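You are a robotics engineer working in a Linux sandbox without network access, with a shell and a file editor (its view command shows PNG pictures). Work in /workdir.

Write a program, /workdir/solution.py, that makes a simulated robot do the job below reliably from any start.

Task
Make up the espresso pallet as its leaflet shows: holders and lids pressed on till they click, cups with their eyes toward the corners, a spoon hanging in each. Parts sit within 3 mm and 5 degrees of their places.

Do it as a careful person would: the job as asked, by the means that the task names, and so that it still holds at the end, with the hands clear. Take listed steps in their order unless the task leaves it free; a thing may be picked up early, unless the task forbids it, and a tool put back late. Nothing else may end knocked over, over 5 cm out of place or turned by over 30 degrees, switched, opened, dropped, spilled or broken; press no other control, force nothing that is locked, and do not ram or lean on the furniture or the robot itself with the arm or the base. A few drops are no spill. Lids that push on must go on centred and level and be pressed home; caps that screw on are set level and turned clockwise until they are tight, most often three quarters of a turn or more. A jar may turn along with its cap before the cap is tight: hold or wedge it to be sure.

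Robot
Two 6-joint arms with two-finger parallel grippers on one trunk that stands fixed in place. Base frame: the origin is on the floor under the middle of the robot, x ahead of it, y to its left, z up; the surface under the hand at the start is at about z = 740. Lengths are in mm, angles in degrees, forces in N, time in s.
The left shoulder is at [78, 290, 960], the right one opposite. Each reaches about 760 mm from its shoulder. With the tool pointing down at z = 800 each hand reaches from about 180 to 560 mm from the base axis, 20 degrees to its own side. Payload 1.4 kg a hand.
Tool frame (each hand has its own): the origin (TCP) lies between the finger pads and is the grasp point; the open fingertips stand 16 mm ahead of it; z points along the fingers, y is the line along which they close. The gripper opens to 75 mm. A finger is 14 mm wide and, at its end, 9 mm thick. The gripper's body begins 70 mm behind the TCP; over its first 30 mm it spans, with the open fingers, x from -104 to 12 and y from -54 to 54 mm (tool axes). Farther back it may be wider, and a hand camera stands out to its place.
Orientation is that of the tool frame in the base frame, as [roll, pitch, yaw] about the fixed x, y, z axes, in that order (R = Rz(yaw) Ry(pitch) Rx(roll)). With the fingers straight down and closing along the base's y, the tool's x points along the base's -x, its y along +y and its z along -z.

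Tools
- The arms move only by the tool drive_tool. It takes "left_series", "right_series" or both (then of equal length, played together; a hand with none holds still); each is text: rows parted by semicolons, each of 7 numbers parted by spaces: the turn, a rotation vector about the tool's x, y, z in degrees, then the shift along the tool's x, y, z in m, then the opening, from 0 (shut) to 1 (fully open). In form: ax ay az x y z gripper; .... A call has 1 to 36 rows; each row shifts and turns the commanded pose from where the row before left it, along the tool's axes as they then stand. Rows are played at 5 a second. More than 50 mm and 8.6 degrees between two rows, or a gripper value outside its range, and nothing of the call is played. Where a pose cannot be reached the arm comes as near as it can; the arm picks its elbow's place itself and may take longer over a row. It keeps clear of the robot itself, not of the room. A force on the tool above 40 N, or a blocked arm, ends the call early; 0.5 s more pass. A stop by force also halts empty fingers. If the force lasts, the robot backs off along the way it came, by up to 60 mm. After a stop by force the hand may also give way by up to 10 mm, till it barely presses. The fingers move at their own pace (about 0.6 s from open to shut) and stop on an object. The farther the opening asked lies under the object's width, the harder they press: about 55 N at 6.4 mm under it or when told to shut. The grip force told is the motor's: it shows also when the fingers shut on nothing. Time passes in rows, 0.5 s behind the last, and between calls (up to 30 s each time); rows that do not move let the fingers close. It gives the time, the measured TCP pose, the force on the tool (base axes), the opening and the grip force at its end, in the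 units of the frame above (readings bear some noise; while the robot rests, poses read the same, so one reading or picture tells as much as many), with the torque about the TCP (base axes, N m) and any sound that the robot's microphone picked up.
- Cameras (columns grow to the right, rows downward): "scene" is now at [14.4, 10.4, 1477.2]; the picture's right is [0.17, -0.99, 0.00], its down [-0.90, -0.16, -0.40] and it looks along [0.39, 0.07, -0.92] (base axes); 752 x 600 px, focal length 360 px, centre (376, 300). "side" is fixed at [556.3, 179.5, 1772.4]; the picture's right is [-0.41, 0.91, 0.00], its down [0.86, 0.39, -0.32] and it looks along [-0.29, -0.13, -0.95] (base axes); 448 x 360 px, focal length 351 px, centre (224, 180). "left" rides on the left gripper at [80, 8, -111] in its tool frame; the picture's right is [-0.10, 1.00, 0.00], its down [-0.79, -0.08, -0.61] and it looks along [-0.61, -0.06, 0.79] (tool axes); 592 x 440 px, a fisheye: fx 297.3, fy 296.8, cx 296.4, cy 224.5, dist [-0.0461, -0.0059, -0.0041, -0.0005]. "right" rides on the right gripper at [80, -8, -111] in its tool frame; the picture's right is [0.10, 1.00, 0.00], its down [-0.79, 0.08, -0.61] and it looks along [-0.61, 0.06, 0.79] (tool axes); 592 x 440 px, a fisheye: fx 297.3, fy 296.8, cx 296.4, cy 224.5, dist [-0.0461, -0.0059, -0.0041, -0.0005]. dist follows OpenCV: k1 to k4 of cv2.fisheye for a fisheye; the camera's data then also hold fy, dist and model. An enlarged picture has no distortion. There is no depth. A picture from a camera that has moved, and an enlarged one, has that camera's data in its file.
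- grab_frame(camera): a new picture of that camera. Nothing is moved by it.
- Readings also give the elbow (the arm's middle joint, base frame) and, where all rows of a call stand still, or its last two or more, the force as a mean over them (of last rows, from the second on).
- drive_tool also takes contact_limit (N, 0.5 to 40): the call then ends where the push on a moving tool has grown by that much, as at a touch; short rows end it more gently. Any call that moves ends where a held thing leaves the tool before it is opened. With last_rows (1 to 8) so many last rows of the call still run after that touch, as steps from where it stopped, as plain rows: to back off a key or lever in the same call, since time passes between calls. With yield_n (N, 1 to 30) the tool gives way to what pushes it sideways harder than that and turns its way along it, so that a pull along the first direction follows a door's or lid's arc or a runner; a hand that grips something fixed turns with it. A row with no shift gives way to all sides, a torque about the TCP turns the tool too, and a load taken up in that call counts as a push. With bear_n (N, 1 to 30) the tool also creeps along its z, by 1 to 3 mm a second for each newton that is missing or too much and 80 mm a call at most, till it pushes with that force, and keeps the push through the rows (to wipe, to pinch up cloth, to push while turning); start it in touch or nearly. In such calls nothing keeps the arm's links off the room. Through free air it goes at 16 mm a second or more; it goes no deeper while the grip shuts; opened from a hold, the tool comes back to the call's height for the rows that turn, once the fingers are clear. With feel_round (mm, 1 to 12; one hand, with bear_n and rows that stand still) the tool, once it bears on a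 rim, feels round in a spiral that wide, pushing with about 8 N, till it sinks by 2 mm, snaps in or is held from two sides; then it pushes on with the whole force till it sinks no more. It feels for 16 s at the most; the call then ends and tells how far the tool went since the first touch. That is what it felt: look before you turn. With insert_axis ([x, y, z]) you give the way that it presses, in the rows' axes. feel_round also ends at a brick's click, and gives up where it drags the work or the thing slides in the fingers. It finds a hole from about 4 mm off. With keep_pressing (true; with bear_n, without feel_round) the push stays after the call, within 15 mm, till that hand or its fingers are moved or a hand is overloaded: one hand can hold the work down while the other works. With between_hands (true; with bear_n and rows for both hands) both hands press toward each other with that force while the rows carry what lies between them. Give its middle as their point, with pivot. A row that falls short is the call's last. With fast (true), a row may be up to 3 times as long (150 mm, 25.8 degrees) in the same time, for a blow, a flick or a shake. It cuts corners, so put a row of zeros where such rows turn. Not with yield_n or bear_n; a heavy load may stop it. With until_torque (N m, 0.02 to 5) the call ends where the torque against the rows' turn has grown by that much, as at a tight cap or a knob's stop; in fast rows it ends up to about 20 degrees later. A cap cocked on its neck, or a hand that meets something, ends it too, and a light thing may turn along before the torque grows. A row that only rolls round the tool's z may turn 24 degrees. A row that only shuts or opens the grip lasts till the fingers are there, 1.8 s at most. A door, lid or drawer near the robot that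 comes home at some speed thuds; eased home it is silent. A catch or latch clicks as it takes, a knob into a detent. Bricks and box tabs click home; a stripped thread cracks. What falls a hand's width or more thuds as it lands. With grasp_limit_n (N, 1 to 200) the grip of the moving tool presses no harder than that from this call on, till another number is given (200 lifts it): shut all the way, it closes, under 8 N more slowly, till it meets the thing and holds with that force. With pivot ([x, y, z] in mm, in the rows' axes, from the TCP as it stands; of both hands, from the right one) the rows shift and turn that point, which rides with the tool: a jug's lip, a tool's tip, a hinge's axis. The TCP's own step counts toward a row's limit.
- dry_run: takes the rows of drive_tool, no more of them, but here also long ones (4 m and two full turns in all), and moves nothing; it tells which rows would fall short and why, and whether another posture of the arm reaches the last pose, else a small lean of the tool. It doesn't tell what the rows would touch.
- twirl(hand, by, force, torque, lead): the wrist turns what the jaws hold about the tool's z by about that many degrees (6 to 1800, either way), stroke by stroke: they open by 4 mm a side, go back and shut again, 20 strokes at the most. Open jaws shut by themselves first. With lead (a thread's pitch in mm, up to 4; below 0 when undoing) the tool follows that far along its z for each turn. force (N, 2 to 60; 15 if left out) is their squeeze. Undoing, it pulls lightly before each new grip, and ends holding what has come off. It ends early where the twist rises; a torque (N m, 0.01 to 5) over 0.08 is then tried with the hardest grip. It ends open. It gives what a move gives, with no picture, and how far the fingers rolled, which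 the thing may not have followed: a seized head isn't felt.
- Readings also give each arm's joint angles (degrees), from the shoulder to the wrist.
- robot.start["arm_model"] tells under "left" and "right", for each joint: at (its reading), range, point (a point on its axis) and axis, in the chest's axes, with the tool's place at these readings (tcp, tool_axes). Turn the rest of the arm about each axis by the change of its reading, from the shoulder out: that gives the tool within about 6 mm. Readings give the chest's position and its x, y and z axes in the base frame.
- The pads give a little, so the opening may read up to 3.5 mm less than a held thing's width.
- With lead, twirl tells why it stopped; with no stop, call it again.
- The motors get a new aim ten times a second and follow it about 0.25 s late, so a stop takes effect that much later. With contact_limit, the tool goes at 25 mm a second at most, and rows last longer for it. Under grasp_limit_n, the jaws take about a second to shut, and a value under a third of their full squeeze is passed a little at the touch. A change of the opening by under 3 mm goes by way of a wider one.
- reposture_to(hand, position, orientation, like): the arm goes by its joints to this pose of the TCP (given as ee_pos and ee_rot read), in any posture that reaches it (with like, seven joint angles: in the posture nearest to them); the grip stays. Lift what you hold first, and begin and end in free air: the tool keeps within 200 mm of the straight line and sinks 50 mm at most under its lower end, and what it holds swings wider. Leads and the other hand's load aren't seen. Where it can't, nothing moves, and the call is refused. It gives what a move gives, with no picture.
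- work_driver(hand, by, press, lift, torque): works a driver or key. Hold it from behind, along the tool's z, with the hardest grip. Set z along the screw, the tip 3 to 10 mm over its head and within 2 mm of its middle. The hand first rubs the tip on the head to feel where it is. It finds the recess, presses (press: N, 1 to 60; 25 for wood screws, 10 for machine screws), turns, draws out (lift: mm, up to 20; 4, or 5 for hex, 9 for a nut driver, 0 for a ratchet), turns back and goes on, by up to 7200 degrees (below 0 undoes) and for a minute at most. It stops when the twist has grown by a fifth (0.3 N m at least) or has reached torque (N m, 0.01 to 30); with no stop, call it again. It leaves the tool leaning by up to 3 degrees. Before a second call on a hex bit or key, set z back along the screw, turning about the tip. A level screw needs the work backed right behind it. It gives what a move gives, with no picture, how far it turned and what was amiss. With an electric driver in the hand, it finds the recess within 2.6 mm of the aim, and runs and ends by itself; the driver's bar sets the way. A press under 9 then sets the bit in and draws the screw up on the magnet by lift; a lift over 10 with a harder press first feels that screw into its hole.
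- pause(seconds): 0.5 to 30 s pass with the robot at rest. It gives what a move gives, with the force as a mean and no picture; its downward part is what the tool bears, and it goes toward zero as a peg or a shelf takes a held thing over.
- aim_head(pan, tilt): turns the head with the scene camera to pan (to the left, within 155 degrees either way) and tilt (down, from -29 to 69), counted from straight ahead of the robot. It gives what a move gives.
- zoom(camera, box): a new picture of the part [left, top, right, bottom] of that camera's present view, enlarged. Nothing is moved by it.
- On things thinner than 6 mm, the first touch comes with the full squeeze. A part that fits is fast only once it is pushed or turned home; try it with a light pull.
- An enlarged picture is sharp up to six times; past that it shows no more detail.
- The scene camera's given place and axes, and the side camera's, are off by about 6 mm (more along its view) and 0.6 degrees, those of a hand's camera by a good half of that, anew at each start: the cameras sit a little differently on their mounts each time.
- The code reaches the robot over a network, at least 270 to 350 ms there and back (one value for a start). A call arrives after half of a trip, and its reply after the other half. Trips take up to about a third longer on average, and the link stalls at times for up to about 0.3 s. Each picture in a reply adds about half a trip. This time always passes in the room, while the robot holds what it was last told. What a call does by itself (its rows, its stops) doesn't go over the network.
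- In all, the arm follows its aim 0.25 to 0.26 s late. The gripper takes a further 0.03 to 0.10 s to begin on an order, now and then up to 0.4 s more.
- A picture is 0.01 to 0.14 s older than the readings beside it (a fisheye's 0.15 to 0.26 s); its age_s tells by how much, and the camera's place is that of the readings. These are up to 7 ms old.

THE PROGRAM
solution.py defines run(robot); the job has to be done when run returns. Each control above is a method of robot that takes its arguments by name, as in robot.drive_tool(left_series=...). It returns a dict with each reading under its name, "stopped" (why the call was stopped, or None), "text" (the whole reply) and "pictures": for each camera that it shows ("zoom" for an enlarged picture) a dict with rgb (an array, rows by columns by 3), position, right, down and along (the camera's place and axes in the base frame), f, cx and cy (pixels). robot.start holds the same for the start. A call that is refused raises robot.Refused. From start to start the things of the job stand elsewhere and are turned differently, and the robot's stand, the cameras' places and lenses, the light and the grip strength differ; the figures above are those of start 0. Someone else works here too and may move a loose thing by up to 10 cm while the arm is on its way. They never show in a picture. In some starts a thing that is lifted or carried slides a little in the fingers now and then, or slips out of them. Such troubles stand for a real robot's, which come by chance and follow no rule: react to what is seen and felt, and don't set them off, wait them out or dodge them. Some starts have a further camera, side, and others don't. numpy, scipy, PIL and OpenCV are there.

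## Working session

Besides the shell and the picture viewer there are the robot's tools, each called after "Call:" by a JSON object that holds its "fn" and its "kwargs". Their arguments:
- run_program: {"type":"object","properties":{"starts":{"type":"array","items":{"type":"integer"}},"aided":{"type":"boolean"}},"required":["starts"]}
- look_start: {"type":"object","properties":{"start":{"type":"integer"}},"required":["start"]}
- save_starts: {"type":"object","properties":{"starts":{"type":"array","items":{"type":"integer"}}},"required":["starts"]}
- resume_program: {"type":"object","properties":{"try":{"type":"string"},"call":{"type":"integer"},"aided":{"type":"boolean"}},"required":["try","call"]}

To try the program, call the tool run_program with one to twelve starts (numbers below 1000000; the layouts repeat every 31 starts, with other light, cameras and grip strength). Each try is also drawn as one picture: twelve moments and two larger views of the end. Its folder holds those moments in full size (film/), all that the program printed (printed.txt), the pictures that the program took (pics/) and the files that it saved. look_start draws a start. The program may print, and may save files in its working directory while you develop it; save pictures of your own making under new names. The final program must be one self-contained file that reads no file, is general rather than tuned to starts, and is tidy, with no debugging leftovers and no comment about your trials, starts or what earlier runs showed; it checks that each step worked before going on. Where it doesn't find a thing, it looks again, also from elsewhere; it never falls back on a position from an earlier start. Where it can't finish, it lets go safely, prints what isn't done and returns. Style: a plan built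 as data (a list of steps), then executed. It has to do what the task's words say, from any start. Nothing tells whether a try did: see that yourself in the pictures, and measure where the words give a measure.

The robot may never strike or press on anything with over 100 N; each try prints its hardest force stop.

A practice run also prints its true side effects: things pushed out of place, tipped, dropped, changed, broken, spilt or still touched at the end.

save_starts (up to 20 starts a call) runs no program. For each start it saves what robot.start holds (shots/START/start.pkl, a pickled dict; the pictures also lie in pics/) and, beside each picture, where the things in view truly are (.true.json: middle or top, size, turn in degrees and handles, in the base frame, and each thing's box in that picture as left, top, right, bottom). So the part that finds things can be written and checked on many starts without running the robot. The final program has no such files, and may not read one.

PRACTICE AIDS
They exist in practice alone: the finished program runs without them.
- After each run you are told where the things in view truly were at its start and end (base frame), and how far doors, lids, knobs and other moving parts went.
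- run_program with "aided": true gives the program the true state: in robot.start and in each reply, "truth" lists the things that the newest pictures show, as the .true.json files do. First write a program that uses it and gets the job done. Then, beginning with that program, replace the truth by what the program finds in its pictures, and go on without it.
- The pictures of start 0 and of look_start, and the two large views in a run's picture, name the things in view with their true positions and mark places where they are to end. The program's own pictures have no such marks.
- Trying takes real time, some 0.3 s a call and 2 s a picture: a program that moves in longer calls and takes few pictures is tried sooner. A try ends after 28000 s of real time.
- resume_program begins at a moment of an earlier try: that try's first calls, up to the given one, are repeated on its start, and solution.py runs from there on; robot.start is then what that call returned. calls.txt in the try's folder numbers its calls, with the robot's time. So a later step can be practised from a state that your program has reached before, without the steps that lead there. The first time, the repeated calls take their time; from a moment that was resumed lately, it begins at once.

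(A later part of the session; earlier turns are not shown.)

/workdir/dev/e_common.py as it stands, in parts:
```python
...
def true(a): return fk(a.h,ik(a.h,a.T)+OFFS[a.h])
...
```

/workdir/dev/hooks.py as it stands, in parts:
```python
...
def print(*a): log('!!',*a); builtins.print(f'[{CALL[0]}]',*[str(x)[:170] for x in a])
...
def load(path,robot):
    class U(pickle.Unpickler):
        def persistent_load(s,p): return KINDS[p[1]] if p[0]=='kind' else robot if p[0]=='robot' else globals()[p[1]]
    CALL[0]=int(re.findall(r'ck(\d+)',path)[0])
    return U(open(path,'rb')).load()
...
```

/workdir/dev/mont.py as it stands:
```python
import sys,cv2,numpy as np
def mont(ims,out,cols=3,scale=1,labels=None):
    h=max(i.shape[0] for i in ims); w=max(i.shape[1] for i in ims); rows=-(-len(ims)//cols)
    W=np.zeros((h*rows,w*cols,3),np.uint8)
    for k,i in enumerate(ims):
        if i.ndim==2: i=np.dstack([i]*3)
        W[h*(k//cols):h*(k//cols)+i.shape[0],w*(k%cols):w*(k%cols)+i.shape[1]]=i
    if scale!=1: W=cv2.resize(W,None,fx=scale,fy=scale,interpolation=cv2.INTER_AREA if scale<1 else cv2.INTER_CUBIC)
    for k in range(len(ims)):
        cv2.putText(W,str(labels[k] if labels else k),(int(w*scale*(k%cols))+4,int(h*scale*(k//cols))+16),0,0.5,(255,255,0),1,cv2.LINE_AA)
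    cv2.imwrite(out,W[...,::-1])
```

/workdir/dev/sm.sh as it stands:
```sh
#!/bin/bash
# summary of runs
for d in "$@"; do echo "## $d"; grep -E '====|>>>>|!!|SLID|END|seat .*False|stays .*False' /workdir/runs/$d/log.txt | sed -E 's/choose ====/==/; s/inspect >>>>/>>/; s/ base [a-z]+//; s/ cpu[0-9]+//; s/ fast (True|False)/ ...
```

View /tmp/m.png

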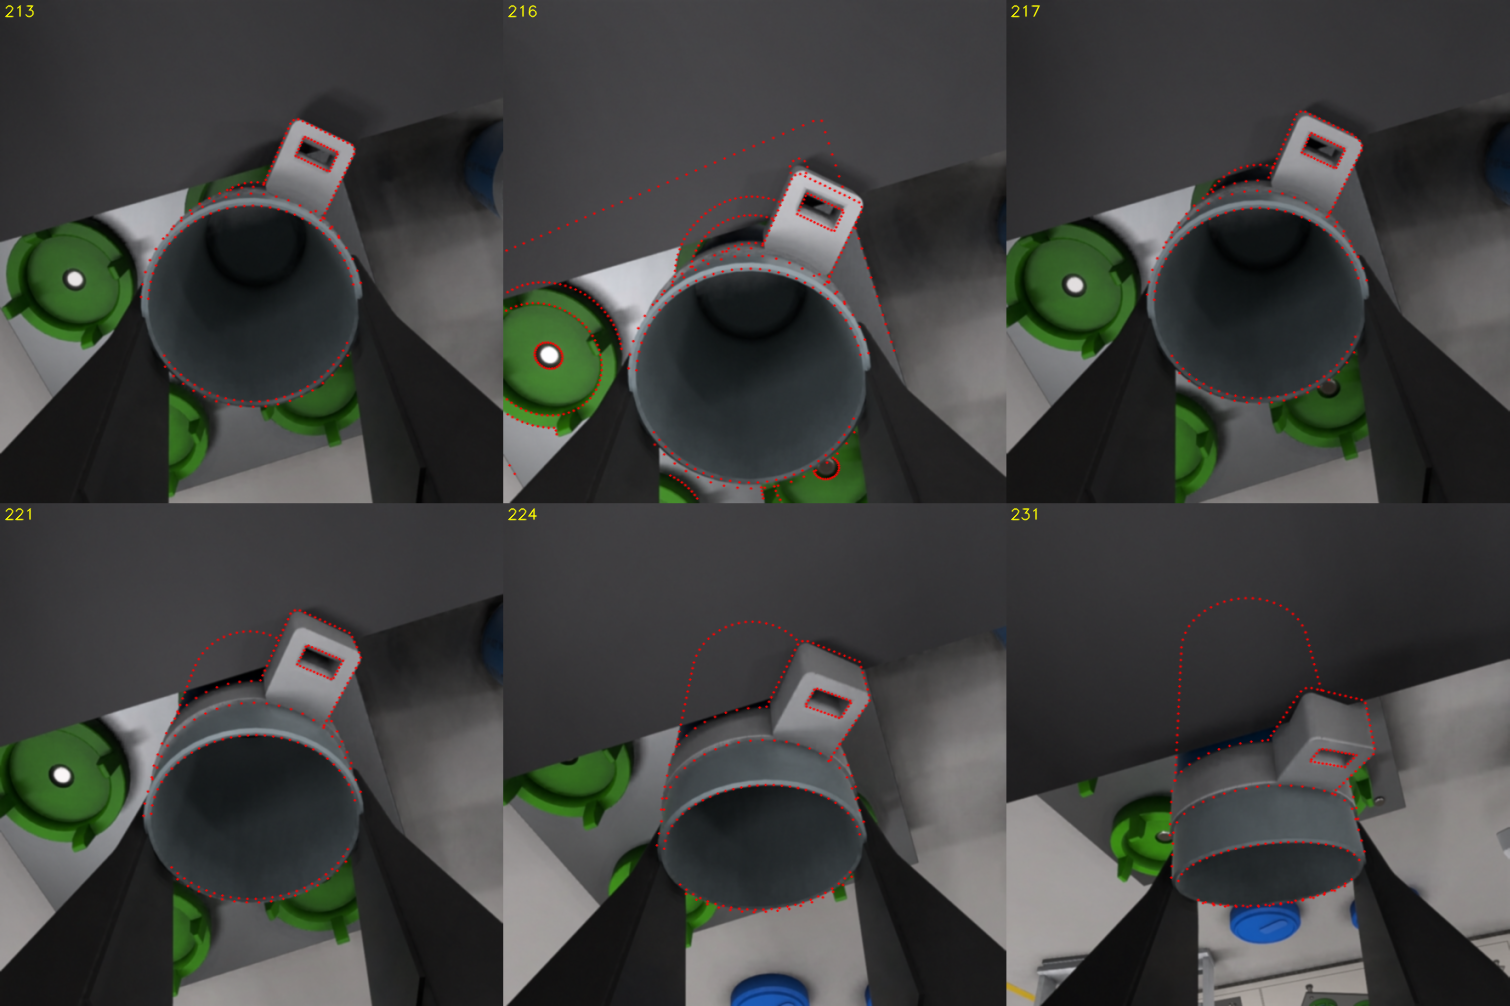

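View /workdir/runs/017_start0/film.png

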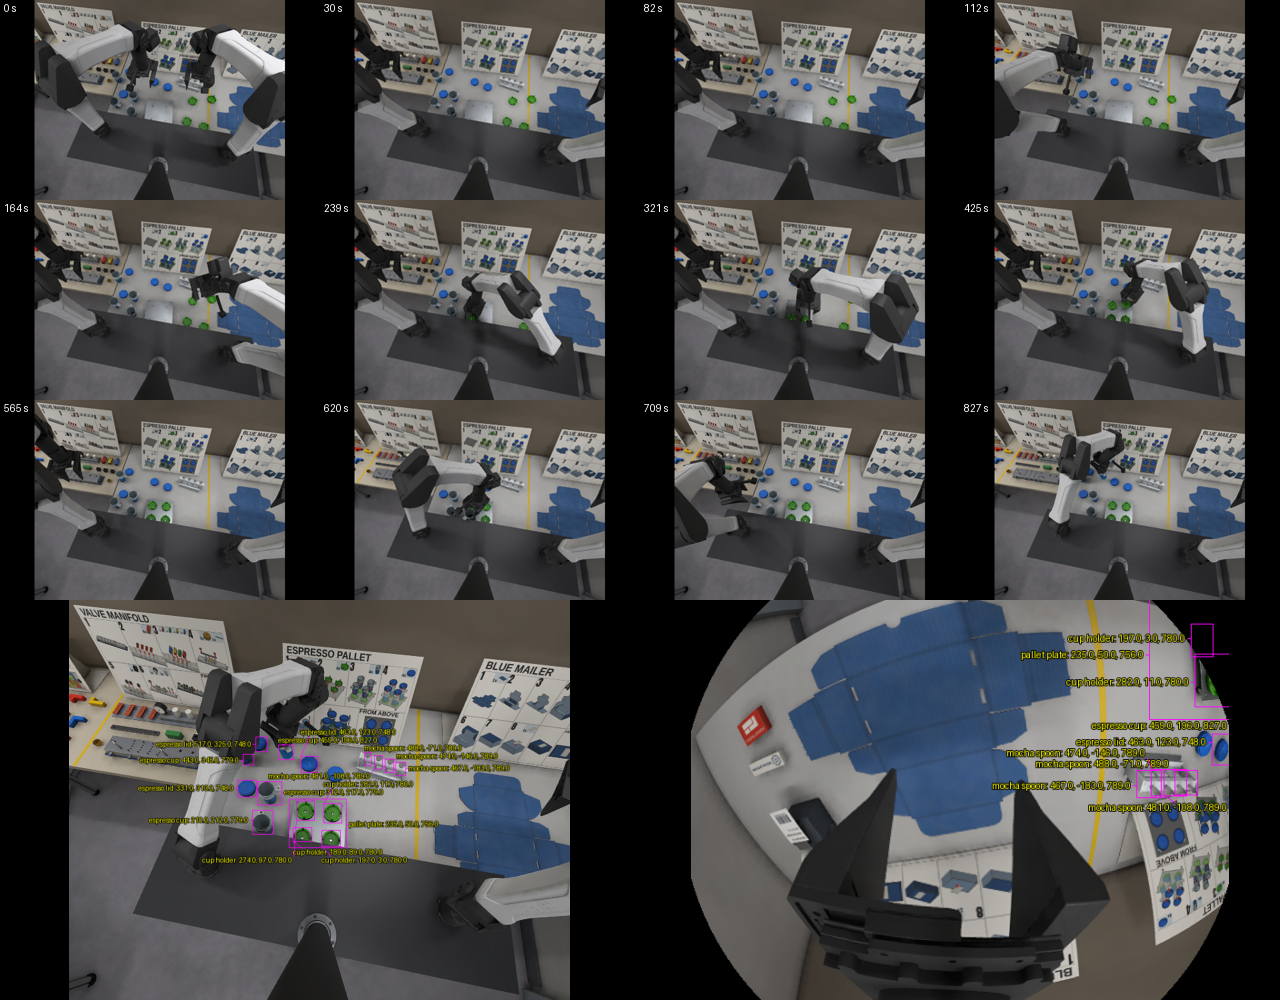

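```bash
cd /workdir && ls shots | head -40; cat dev/lib.py; cat dev/t_eye.py; cat dev/t_plan.py; python3 - <<'E'
import json,glob,math
for n in range(12):
    f=glob.glob(f'shots/{n}/pics/*scene*.true.json')
    if not f: print(n,'none'); continue
    T=json.load(open(f[0])); T=T if isinstance(T,list) else T.get('things',T)
    for t in T:
        if 'plate' in t['name']: print(n,t)
E
```

```text
0
1
10
11
2
3
4
5
6
7
8
9
import sys,pickle,glob,json,time; sys.path.insert(0,'/workdir/dev')
from mont import mont
for _f in sorted(glob.glob('/workdir/src/[a-z]_*.py')): exec(compile(open(_f).read(),_f,'exec'))
np.set_printoptions(precision=2,suppress=True,linewidth=170)
def draw(P,model,pose,hiders=(),up=1,im=None,col=(255,0,0),rad=14):
    if im is None: im=cv2.resize(P.image.clip(0,255).astype(np.uint8),None,fx=up,fy=up,interpolation=cv2.INTER_CUBIC)
    pts=P.outline(model,pose,hiders)[0]
    for q in P.project(apply(pose,pts)): cv2.circle(im,tuple(int(round(((v+.5)*up-.5)*16)) for v in q),rad,col,-1,cv2.LINE_AA,4)
    return im
def crop(P,im,X,size,up=1,out=440,flip=True):
    c=(P.project(np.array(X,float))+.5)*up; w=size*P.scale_at(np.array(X,float))*up/2
    M=np.array([[out/2/w,0,out/2-c[0]*out/2/w],[0,out/2/w,out/2-c[1]*out/2/w]]); im=cv2.warpAffine(im,M,(out,out),flags=cv2.INTER_LINEAR)
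    return im[::-1,::-1] if flip else im
class Fake:
    def __init__(s,n): s.start=pickle.load(open(f'/workdir/shots/{n}/start.pkl','rb'))
def truth(n):
    seen={}
    for f in glob.glob(f'/workdir/shots/{n}/pics/*.true.json'):
        for t in json.load(open(f))['things']: seen[(t['name'],tuple(t['centre']))]=t
    return list(seen.values())
def loadpic(f):
    p=json.load(open(f.replace('.png','.json'))); p['rgb']=cv2.imread(f)[...,::-1].copy(); return Picture(p)
class Mosaic:
    def __init__(s,n):
        s.start=pickle.load(open(f'/workdir/shots/{n}/start.pkl','rb')); s.S=json.load(open(f'/workdir/mosaic/{n}.json')); s.M=cv2.imread(f'/workdir/mosaic/{n}.jpg')[...,::-1].copy(); s.im=cv2.imread(f'/workdir/mosaic/{n}_scene.png')[...,::-1].copy(); s.calls=0
    def grab_frame(s,camera): s.calls+=1; return {'pictures':{'scene':dict(s.S,rgb=s.im)}}
    def zoom(s,camera,box):
        s.calls+=1; l,t,r,b=box; k=min(752/(r-l),600/(b-t)); cx=376+k*(s.S['cx']-(l+r)/2); cy=300+k*(s.S['cy']-(t+b)/2); q=k/6
        A=np.array([[q,0,cx-.5-q*(6*s.S['cx']-.5)],[0,q,cy-.5-q*(6*s.S['cy']-.5)]])
        M=s.M if q>0.7 else cv2.GaussianBlur(s.M,(0,0),0.35/q)
        return {'pictures':{'zoom':dict(s.S,f=s.S['f']*k,cx=cx,cy=cy,rgb=cv2.warpAffine(M,A,(752,600)))}}
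exec(open('/workdir/dev/lib.py').read())
def setup(n):
    F=Mosaic(n); J=Job(F); B=J.bench; L=pickle.load(open(f'/workdir/mosaic/{n}.pkl','rb'))
    t=[t for t in truth(n) if 'plate' in t['name']][0]['centre']; d=shift(*(np.array(t[:2])-L[0][1][:2,3]))
    for nm,p in L:
        if nm!='spoon': next(q for q in B.things if q.lost and q.kind.name==nm).rest(d@p,None)
    B.learn_table()
    for a in J.arms: a.read=hand_pose((260,470*a.side,1000),20*a.side); a.reaches=lambda t:True
    return J,B,J.planner
if __name__=='__main__' and 't_eye' in sys.argv[0]:
  for n in map(int,sys.argv[1:]):
    J,B,Pn=setup(n); out=f'{n}'
    for (i,j),h,c,l in zip(SIGNS,B.all_of(HOLDER),B.all_of(CUP),B.all_of(LID)):
        k=standing(i*STUD,j*STUD,0,bearing([i,j]))
        for p,b,o in ((h,B.plate,k@SEATS[HOLDER]),(c,B.plate,k@SEATS[CUP]),(l,c,SEATS[LID])): p.base,p.offset,p.lost=b,o,False
    G={s:Pn.grasps(SPOON,s.pose,B.obstacles(s)) for s in B.all_of(SPOON)}
    for c in B.all_of(CUP):
        e=(c.pose@EYE)[:2,3]; out+=f'\n   eye {e.round()} y{yaw_of(c.pose):.0f}'
        for s in B.all_of(SPOON):
            m=Pn.best_move(s,G[s],c,SEATS[SPOON],B.obstacles(s))
            out+=' | '+(f'{m.arm.name[0]} p{m.pitch} d{m.drop} h{wrap(heading_of(m.tools()[1])-yaw_of(c.pose)):.0f} c{m.cost:.1f}' if m else '-')
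    print(out)
exec(open('/workdir/dev/lib.py').read())
for n in map(int,sys.argv[1:]):
    F=Mosaic(n); J=Job(F); B=J.bench; Pn=J.planner; L=pickle.load(open(f'/workdir/mosaic/{n}.pkl','rb'))
    t=[t for t in truth(n) if 'plate' in t['name']][0]['centre']; d=shift(*(np.array(t[:2])-L[0][1][:2,3]))
    for nm,p in L:
        if nm!='spoon': next(q for q in B.things if q.lost and q.kind.name==nm).rest(d@p,None)
    B.learn_table()
    for a in J.arms: a.read=hand_pose((260,470*a.side,1000),20*a.side); a.reaches=lambda t:True
    t0=time.process_time(); plan=make_plan(B,Pn); out=f'{n}'; last=None
    for st in plan[:16]:
        kind=st.kind
        if kind is not last: out+=f' {time.process_time()-t0:.0f}s\n  {kind.name}:'; t0=time.process_time(); last=kind
        for _ in range(3):
            base,off=J.place_for(st); m=J.choose([p for p in B.all_of(kind) if not p.wanted],base,off)
            if not m: out+=' NONE'; break
            a=m.arm; out+=f' {a.name[0]}{m.heading}/{m.pitch}'+(f'/{m.drop}' if m.drop else '')+f'({m.cost:.0f})'
            try:
                a.opening=a.width=opening_for(kind); T=raised(m.part.pose@m.grasp,HOVER); v=Pn.lookout(a,m.part,heading_of(T))
                if v is None: out+='!V'
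                else: Pn.way(a,v); a.read=v
                Pn.way(a,T); a.read=raised(m.part.pose@m.grasp,LIFTS[kind]); m.part.rest(raised(m.part.pose,LIFTS[kind]),a); a.load=m.part; a.opening=a.width=kind.width
                T=raised(m.goal,LIFTS[kind])@m.grasp; Pn.way(a,T); a.read=T; J.hands.check_room(m)
            except Trouble as e: out+='!'+str(e)[:12]
            a.load=None; m.part.rest(m.goal,m.base)
            v=Pn.lookout(a,m.part,a.heading)
            if v is None: out+='!v'
            if J.part_at(kind,st.corner): m.part.wanted=True; out+=';'; break
    print(out,f'{time.process_time()-t0:.0f}s')
0 {'name': 'pallet plate', 'centre': [235.0, 50.0, 756.0], 'size': [170.0, 170.0, 31.0], 'yaw': -85.0, 'tilt': 0, 'foot_top_z': [740.0, 771.0], 'box': [330, 298, 417, 371]}
1 {'name': 'pallet plate', 'centre': [417.0, 87.0, 756.0], 'size': [170.0, 170.0, 31.0], 'yaw': 84.0, 'tilt': 0, 'foot_top_z': [740.0, 771.0], 'box': [315, 257, 406, 336]}
2 {'name': 'pallet plate', 'centre': [415.0, 110.0, 756.0], 'size': [170.0, 170.0, 31.0], 'yaw': -90.0, 'tilt': 0, 'foot_top_z': [740.0, 771.0], 'box': [306, 273, 377, 334]}
3 {'name': 'pallet plate', 'centre': [315.0, 110.0, 756.0], 'size': [170.0, 170.0, 31.0], 'yaw': -90.0, 'tilt': 0, 'foot_top_z': [740.0, 771.0], 'box': [321, 269, 409, 350]}
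4 {'name': 'pallet plate', 'centre': [423.0, 166.0, 756.0], 'size': [170.0, 170.0, 31.0], 'yaw': -88.0, 'tilt': 0, 'foot_top_z': [740.0, 771.0], 'box': [361, 251, 438, 318]}
5 {'name': 'pallet plate', 'centre': [442.0, -3.0, 756.0], 'size': [170.0, 170.0, 31.0], 'yaw': -135.0, 'tilt': 0, 'foot_top_z': [740.0, 771.0], 'box': [282, 261, 370, 336]}
6 {'name': 'pallet plate', 'centre': [383.0, 104.0, 756.0], 'size': [170.0, 170.0, 31.0], 'yaw': -93.0, 'tilt': 0, 'foot_top_z': [740.0, 771.0], 'box': [343, 242, 434, 324]}
7 {'name': 'pallet plate', 'centre': [309.0, 124.0, 756.0], 'size': [170.0, 170.0, 31.0], 'yaw': -90.0, 'tilt': 0, 'foot_top_z': [740.0, 771.0], 'box': [351, 280, 434, 358]}
8 {'name': 'pallet plate', 'centre': [403.0, 64.0, 756.0], 'size': [170.0, 170.0, 31.0], 'yaw': -90.0, 'tilt': 0, 'foot_top_z': [740.0, 771.0], 'box': [331, 271, 404, 336]}
9 {'name': 'pallet plate', 'centre': [295.0, 103.0, 756.0], 'size': [170.0, 170.0, 31.0], 'yaw': -95.0, 'tilt': 0, 'foot_top_z': [740.0, 771.0], 'box': [302, 280, 404, 373]}
10 {'name': 'pallet plate', 'centre': [387.0, 55.0, 756.0], 'size': [170.0, 170.0, 31.0], 'yaw': -97.0, 'tilt': 0, 'foot_top_z': [740.0, 771.0], 'box': [357, 252, 440, 326]}
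11 {'name': 'pallet plate', 'centre': [421.0, 95.0, 756.0], 'size': [170.0, 170.0, 31.0], 'yaw': -87.0, 'tilt': 0, 'foot_top_z': [740.0, 771.0], 'box': [332, 253, 405, 318]}
```

```bash
cd /workdir && dev/sm.sh 017_start5 && grep -nE 'call_roll|search_for' runs/017_start5/log.txt | cut -c1-200 | head -60
```

```text
## 017_start5
[56] !!  holder at the first corner: something has been moved.
[207] !!  cup at the first corner: something has been moved.
[245] >> cup None [-0.1 0.8 0. 0. 0. -0.3] truth [([373.0, -4.0, 811.0], -179.0, 0)] 
[280] >> cup None [1.5 -0.8 0. 0. 0. 0.4] truth [([442.0, 68.0, 811.0], 91.0, 0)] 
[280] == left cup [624.7 174.5] h30 p31 -> [438.7 -66.5 772. ] drop 0 cost 7.2 t672.1 
[283] !!  cup at the third corner: something has been moved.
[431] == None 
[431] !!  cup at the third corner: no cup can be brought there.
[579] == None 
[579] !!  cup at the third corner: no cup can be brought there.
[727] == None 
[727] !!  cup at the third corner: no cup can be brought there.
[727] !! Stopped: the cup at the third corner could not be done.
[731] END t 1518.2 cpu 664.297747392
[731] !! Not done: the cup at the third corner is not in place; the cup at the fourth corner is not in place; the lid at the first corner is not in place; the lid at the secon
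1:[4] search_for Head plate [(([441., -5.]), -45)] 
2:[9] search_for Head holder [(([294., -340.]), 40), (([241., -213.]), -34), (([351., -122.]), 36), (([247., -51.]), 18)] 
3:[14] search_for Head cup [(([625., 175.]), -73), (([564., 229.]), 153), (([589., 67.]), -121), (([493., 136.]), 149)] 
4:[19] search_for Head lid [(([527., -166.]), 41), (([707., 80.]), 126), (([614., -106.]), 84), (([667., -17.]), 6)] 
5:[21] search_for Head leaflet [(([636., -218.]), -42)] 
6:[23] search_for Head rack [(([453., -283.]), -62)] 
14:[56] call_roll Head lost [('cup', array([493., 136.]))] 0.34/66 0.12/23 0.13/26
16:[67] search_for Head cup [(([646., 71.]), 6)] 
100:[207] call_roll Arm lost [('cup', array([646., 71.]))] 0.20/28 0.15/19 0.15/19
102:[216] search_for Head cup [(([646., 71.]), 6)] 
145:[283] call_roll Arm lost [('cup', array([646., 71.]))] 0.24/47 1.00/86 1.00/86
147:[304] search_for Head cup [None] 
148:[321] search_for Head cup [None] 
149:[339] search_for Arm cup [None] 
150:[356] search_for Head cup [None] 
151:[371] search_for Arm cup [None] 
152:[388] search_for Head cup [None] 
153:[407] search_for Arm cup [None] 
154:[424] search_for Head cup [None] 
155:[431] search_for Arm cup [(([616., 161.]), -75)] 
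158:[436] call_roll Head lost [('cup', array([616., 161.]))] 1.00/100 0.85/355 0.85/356
159:[453] search_for Head cup [None] 
160:[470] search_for Head cup [None] 
161:[486] search_for Arm cup [None] 
162:[503] search_for Head cup [None] 
163:[519] search_for Arm cup [None] 
164:[536] search_for Head cup [None] 
165:[555] search_for Arm cup [None] 
166:[572] search_for Head cup [None] 
167:[579] search_for Arm cup [(([615., 160.]), -75)] 
170:[584] call_roll Head lost [('cup', array([615., 160.]))] 1.00/100 0.85/357 0.86/361
171:[601] search_for Head cup [None] 
172:[618] search_for Head cup [None] 
173:[636] search_for Arm cup [None] 
174:[653] search_for Head cup [None] 
175:[667] search_for Arm cup [None] 
176:[684] search_for Head cup [None] 
177:[703] search_for Arm cup [None] 
178:[720] search_for Head cup [None] 
179:[727] search_for Arm cup [(([615., 160.]), -75)] 
```

View /workdir/runs/017_start5/film.png

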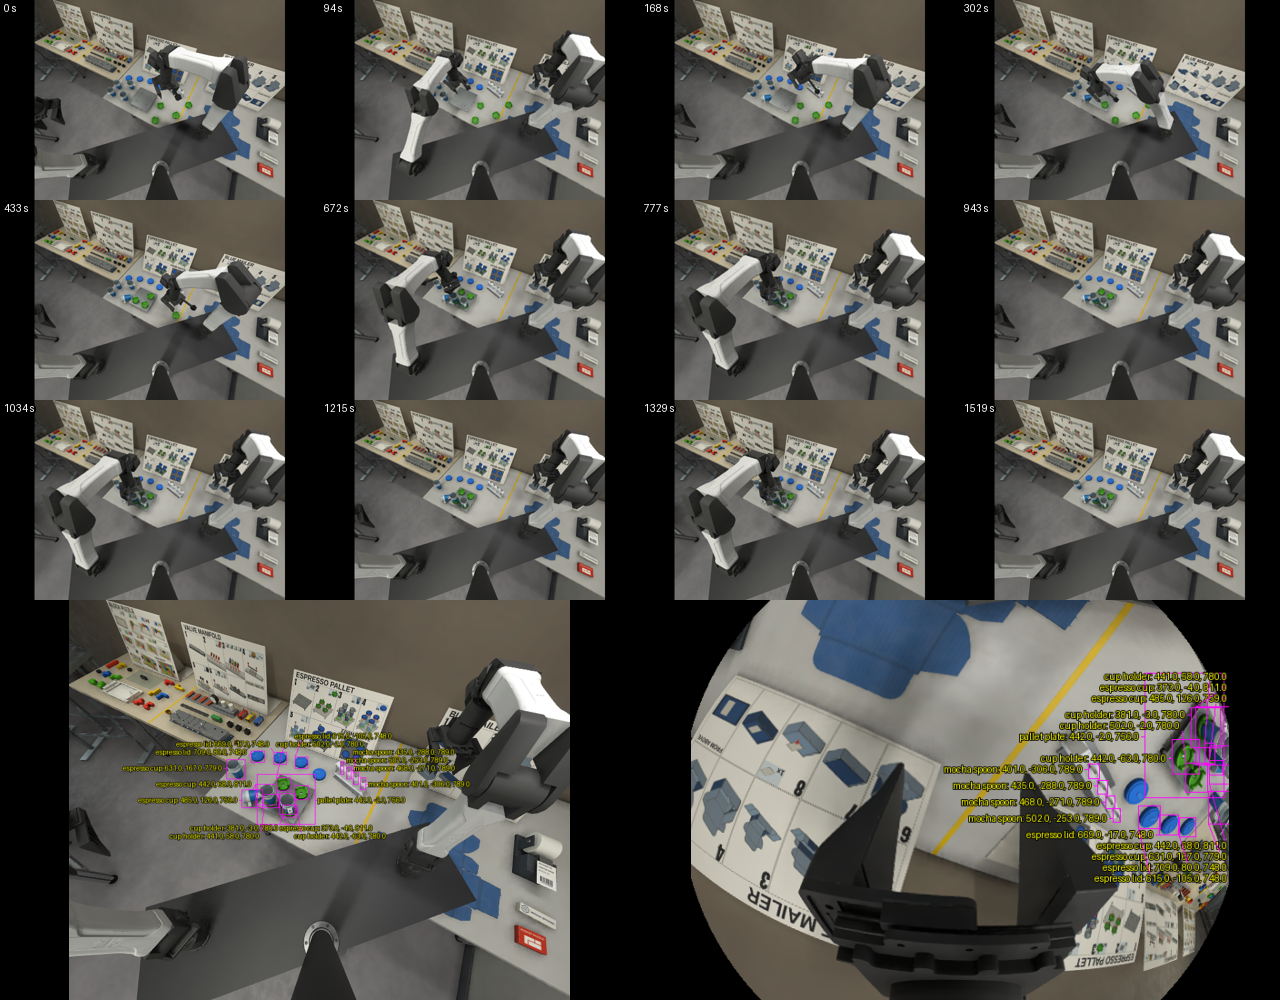

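```bash
cd /workdir && head -62 runs/017_start5/calls.txt | cut -c1-130; ls runs/017_start5/pics/*.png | sort -t/ -k4 -n | head -44 | xargs -n1 basename | tr '\n' ' '; cat dev/mont.py
```

```text
1 3.3 s drive_tool
2 9.4 s drive_tool
3 10.0 s zoom
4 14.9 s zoom
5 16.2 s grab_frame
6 18.3 s zoom
7 19.4 s zoom
8 20.2 s zoom
9 21.1 s zoom
10 22.2 s grab_frame
11 24.0 s zoom
12 25.6 s zoom
13 27.0 s zoom
14 28.5 s zoom
15 30.4 s grab_frame
16 32.2 s zoom
17 33.9 s zoom
18 35.9 s zoom
19 37.8 s zoom
20 39.7 s grab_frame
21 46.4 s zoom
22 47.5 s zoom
23 78.0 s zoom
24 85.4 s drive_tool
25 85.9 s grab_frame
26 93.8 s drive_tool
27 94.2 s grab_frame
28 99.8 s drive_tool
29 101.2 s drive_tool
30 101.6 s grab_frame
31 109.2 s drive_tool
32 109.6 s grab_frame
33 117.6 s drive_tool
34 119.1 s drive_tool
35 119.5 s grab_frame
36 125.8 s drive_tool
37 127.3 s drive_tool
38 127.8 s grab_frame
39 136.4 s drive_tool
40 138.0 s drive_tool
41 144.6 s drive_tool
42 145.0 s grab_frame
43 152.9 s drive_tool
44 153.3 s grab_frame
45 160.3 s drive_tool
46 160.7 s grab_frame
47 167.8 s drive_tool
48 168.2 s grab_frame
49 175.0 s drive_tool
50 175.4 s grab_frame
51 182.4 s drive_tool
52 182.8 s grab_frame
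53 193.4 s drive_tool
54 193.8 s grab_frame
55 196.4 s grab_frame
56 198.8 s zoom
57 200.8 s pause
58 202.3 s pause
59 208.7 s drive_tool
60 209.0 s grab_frame
61 213.3 s grab_frame
62 215.2 s zoom
000_left.png 000_right.png 000_scene.png 000_side.png 004_zoom.png 005_zoom.png 007_scene.png 008_zoom.png 009_zoom.png 010_zoom.png 011_zoom.png 012_scene.png 013_zoom.png 014_zoom.png 015_zoom.png 016_zoom.png 018_scene.png 019_zoom.png 020_zoom.png 021_zoom.png 023_zoom.png 024_scene.png 025_zoom.png 027_zoom.png 028_zoom.png 032_left.png 035_left.png 039_left.png 042_left.png 046_left.png 050_left.png 056_right.png 059_right.png 061_right.png 064_right.png 066_right.png 069_right.png 072_right.png 073_scene.png 074_zoom.png 079_scene.png 080_scene.png 081_zoom.png 082_zoom.png import sys,cv2,numpy as np
def mont(ims,out,cols=3,scale=1,labels=None):
    h=max(i.shape[0] for i in ims); w=max(i.shape[1] for i in ims); rows=-(-len(ims)//cols)
    W=np.zeros((h*rows,w*cols,3),np.uint8)
    for k,i in enumerate(ims):
        if i.ndim==2: i=np.dstack([i]*3)
        W[h*(k//cols):h*(k//cols)+i.shape[0],w*(k%cols):w*(k%cols)+i.shape[1]]=i
    if scale!=1: W=cv2.resize(W,None,fx=scale,fy=scale,interpolation=cv2.INTER_AREA if scale<1 else cv2.INTER_CUBIC)
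    for k in range(len(ims)):
        cv2.putText(W,str(labels[k] if labels else k),(int(w*scale*(k%cols))+4,int(h*scale*(k//cols))+16),0,0.5,(255,255,0),1,cv2.LINE_AA)
    cv2.imwrite(out,W[...,::-1])
```

```bash
cd /workdir && python3 - <<'E'
import sys; sys.path.insert(0,'dev')
from mont import mont
import cv2
n=['024_scene','032_left','035_left','039_left','042_left','046_left','050_left','056_right','074_zoom']
mont([cv2.imread(f'runs/017_start5/pics/{k}.png')[...,::-1][:520,:640] for k in n],'/tmp/m.png',3,0.8,n)
E
```

```text
(no output)
```

View /tmp/m.png

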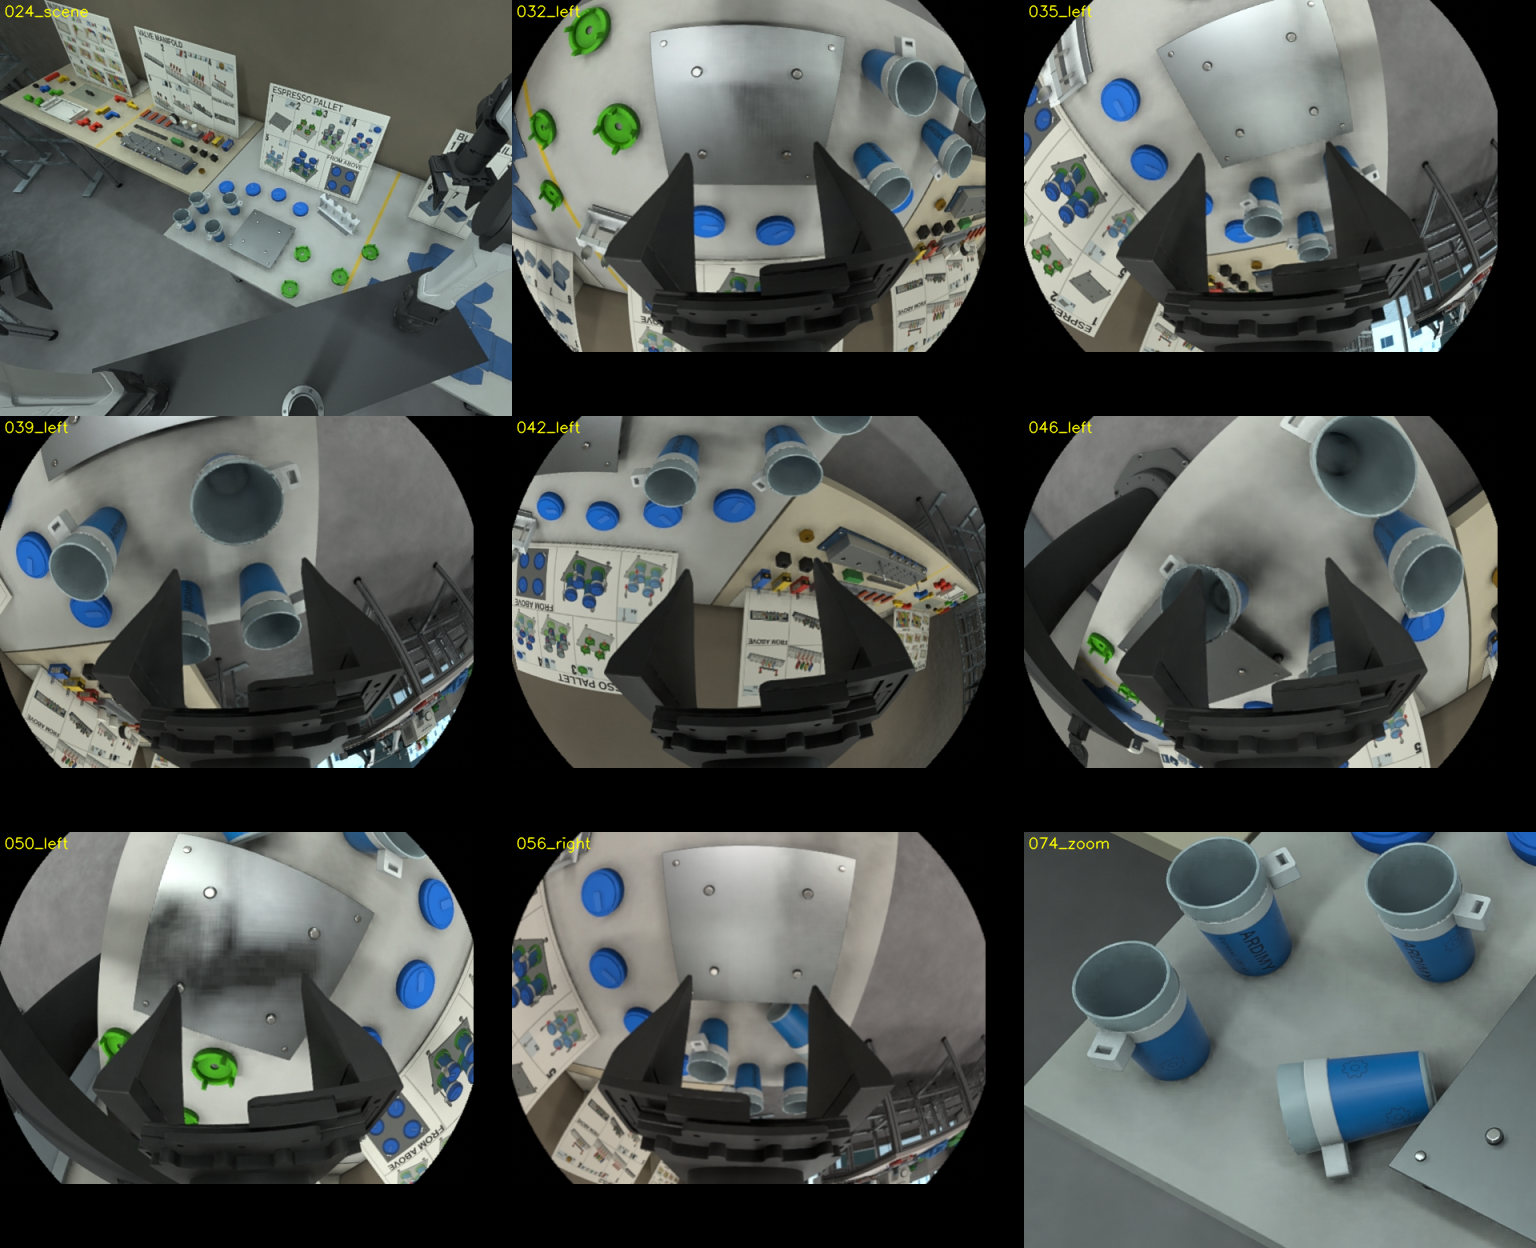

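```bash
cd /workdir && dev/sm.sh 017_start1 017_start4 | grep -vE '>> cup None' | cut -c1-170
```

```text
## 017_start1
[51] !!  holder at the first corner: something has been moved.
[136] sight_load holder w53.6 t0.1 d[-2.5 -0.3 -1.2 -0.2 0. 0. ] SLID 0.14/8 0.23/16 0.35/32 0.86/156
[446] == left spoon [505.5 -101.9] h0 p49 -> [433. 63.2 849.6] drop 29 cost 10.6 t966.7 
[494] >> spoon None [-4. 0.3 0.5 -0.3 -7.6 1.4] truth [([430.0, 64.0, 823.0], 129.0, 6)] 
[494] == right spoon [531.8 -217.5] h0 p16 -> [297.8 78. 849.6] drop 0 cost 5.5 t1050.5 
[546] == left spoon [296.2 79.5] h180 p8 -> [312.9 217.5 849.1] drop 15 cost 5.3 t1135.6 
[558] !!  spoon at the second corner: the spoon is not to be seen.
[562] == left spoon [290.6 79.9] h0 p8 -> [311.1 216.1 849.1] drop 15 cost 5.3 t1178.6 
[581] stays cup False 0.26/21
[584] !!  spoon at the second corner: the spoon does not come out of the cup.
[588] == left spoon [295.4 78.7] h180 p0 -> [313.1 216.2 849.1] drop 8 cost 5.5 t1235.0 
[639] >> spoon None [-4.3 -0.3 0.8 0.2 -2.5 -0.8] truth [([312.0, 214.0, 823.0], -46.0, 1)] 
[639] == right spoon [513. -139.1] h0 p45 -> [450.7 201.4 849.3] drop 15 cost 9.3 t1323.4 
[688] sight_load spoon w17.0 t12.6 d[-1. 0.1 0.9 0.5 14. -0.7] SLID 0.94/65 0.90/63 0.93/67 0.94/64
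[688] seat spoon False n12 
[692] sight_load spoon w17.0 t2.7 d[1.2 -0.1 -0.9 -0.8 -14.8 0.6] SLID 0.74/76 0.59/64 0.50/56 0.93/94
[726] >> spoon EXC [-0. 0. -0. 0. 0. 0.] truth [([445.0, 198.0, 823.0], -141.0, 3)] 
[726] !!  spoon at the fourth corner: the plate is not where it was.
[737] >> spoon None [-1.2 0.4 -0. -0.1 -1.5 -1.7] truth [([445.0, 198.0, 823.0], -141.0, 3)] 
[737] == right spoon [520.1 -176.5] h0 p16 -> [294.5 78.4 849.7] drop 0 cost 5.4 t1498.8 
[799] >> spoon None [3.6 -2.5 0.2 10.4 -0.4 178.7] truth [([291.0, 80.0, 823.0], -147.0, 9)] 
[804] >> spoon None [3.5 -2.5 0.1 10. -0.5 178.7] truth [([291.0, 80.0, 823.0], -147.0, 9)] 
[807] >> spoon EXC [-1.2 0.4 -0. -0.1 -1.5 -1.7] truth [([445.0, 198.0, 823.0], -141.0, 4)] 
[807] !!  spoon at the fourth corner: the plate is not where it was.
[818] >> spoon None [-1.6 0.2 0.3 0.3 -3.1 -1.8] truth [([445.0, 198.0, 823.0], -141.0, 4)] 
[821] >> spoon EXC [-4.3 -0.3 0.8 0.2 -2.5 -0.8] truth [([312.0, 214.0, 823.0], -46.0, 2)] 
[821] !!  spoon at the second corner: the plate is not where it was.
[829] >> spoon EXC [-4.3 -0.3 0.8 0.2 -2.5 -0.8] truth [([312.0, 214.0, 823.0], -46.0, 2)] 
[829] !!  spoon at the second corner: the plate is not where it was.
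[837] >> spoon EXC [-4.3 -0.3 0.8 0.2 -2.5 -0.8] truth [([312.0, 214.0, 823.0], -46.0, 2)] 
[837] !!  spoon at the second corner: the plate is not where it was.
[837] !! Stopped: the spoon at the second corner could not be done.
[841] END t 1732.3 cpu 467.668764154
[841] !! The pallet is made up.
## 017_start4
[52] !!  holder at the first corner: something has been moved.
[416] == left spoon [617.6 8.4] h0 p45 -> [424.9 240. 849.7] drop 15 cost 8.9 t928.6 
[468] >> spoon None [-1.6 1.6 -1.3 -0.2 -1.7 0.6] truth [([424.0, 237.0, 823.0], -129.0, 1)] 
[468] == left spoon [622.3 -32.3] h0 p49 -> [433.6 102.4 848.9] drop 29 cost 12.6 t1014.0 
[515] >> spoon None [-3.5 0.2 0.3 -0.4 -4.8 1. ] truth [([432.0, 101.0, 823.0], 138.0, 4)] 
[515] == right spoon [625.1 -107.7] h0 p38 -> [293.6 100.2 849.4] drop 15 cost 6.8 t1096.7 
[564] == left spoon [291.4 99.9] h180 p8 -> [287.8 240. 849.5] drop 15 cost 5.3 t1183.9 
[616] >> spoon None [-0.6 1.1 0.6 0.6 -0.1 2.4] truth [([287.0, 232.0, 823.0], -41.0, 6)] 
[616] == right spoon [621.1 -67. ] h0 p38 -> [294.4 99.4 850.1] drop 15 cost 7.1 t1279.7 
[674] >> spoon None [2.2 0. -1.7 -8.2 -0.3 -179.3] truth [([292.0, 94.0, 823.0], -131.0, 7)] 
[679] >> spoon None [2.2 -0.2 -0.3 -12.6 0.2 -179.5] truth [([292.0, 94.0, 823.0], -131.0, 7)] 
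[684] >> spoon None [-2.8 -0.1 0.3 0.3 -5.1 -0.6] truth [([287.0, 232.0, 823.0], -41.0, 6)] 
[689] >> spoon None [-3.7 0.6 1.4 0. -6.5 0.3] truth [([432.0, 101.0, 823.0], 138.0, 6)] 
[694] >> spoon None [-0.2 0.4 -3.2 -0. 7.6 0.3] truth [([425.0, 238.0, 823.0], -128.0, 3)] 
[698] END t 1444.6 cpu 361.816990448
[698] !! The pallet is made up.
```

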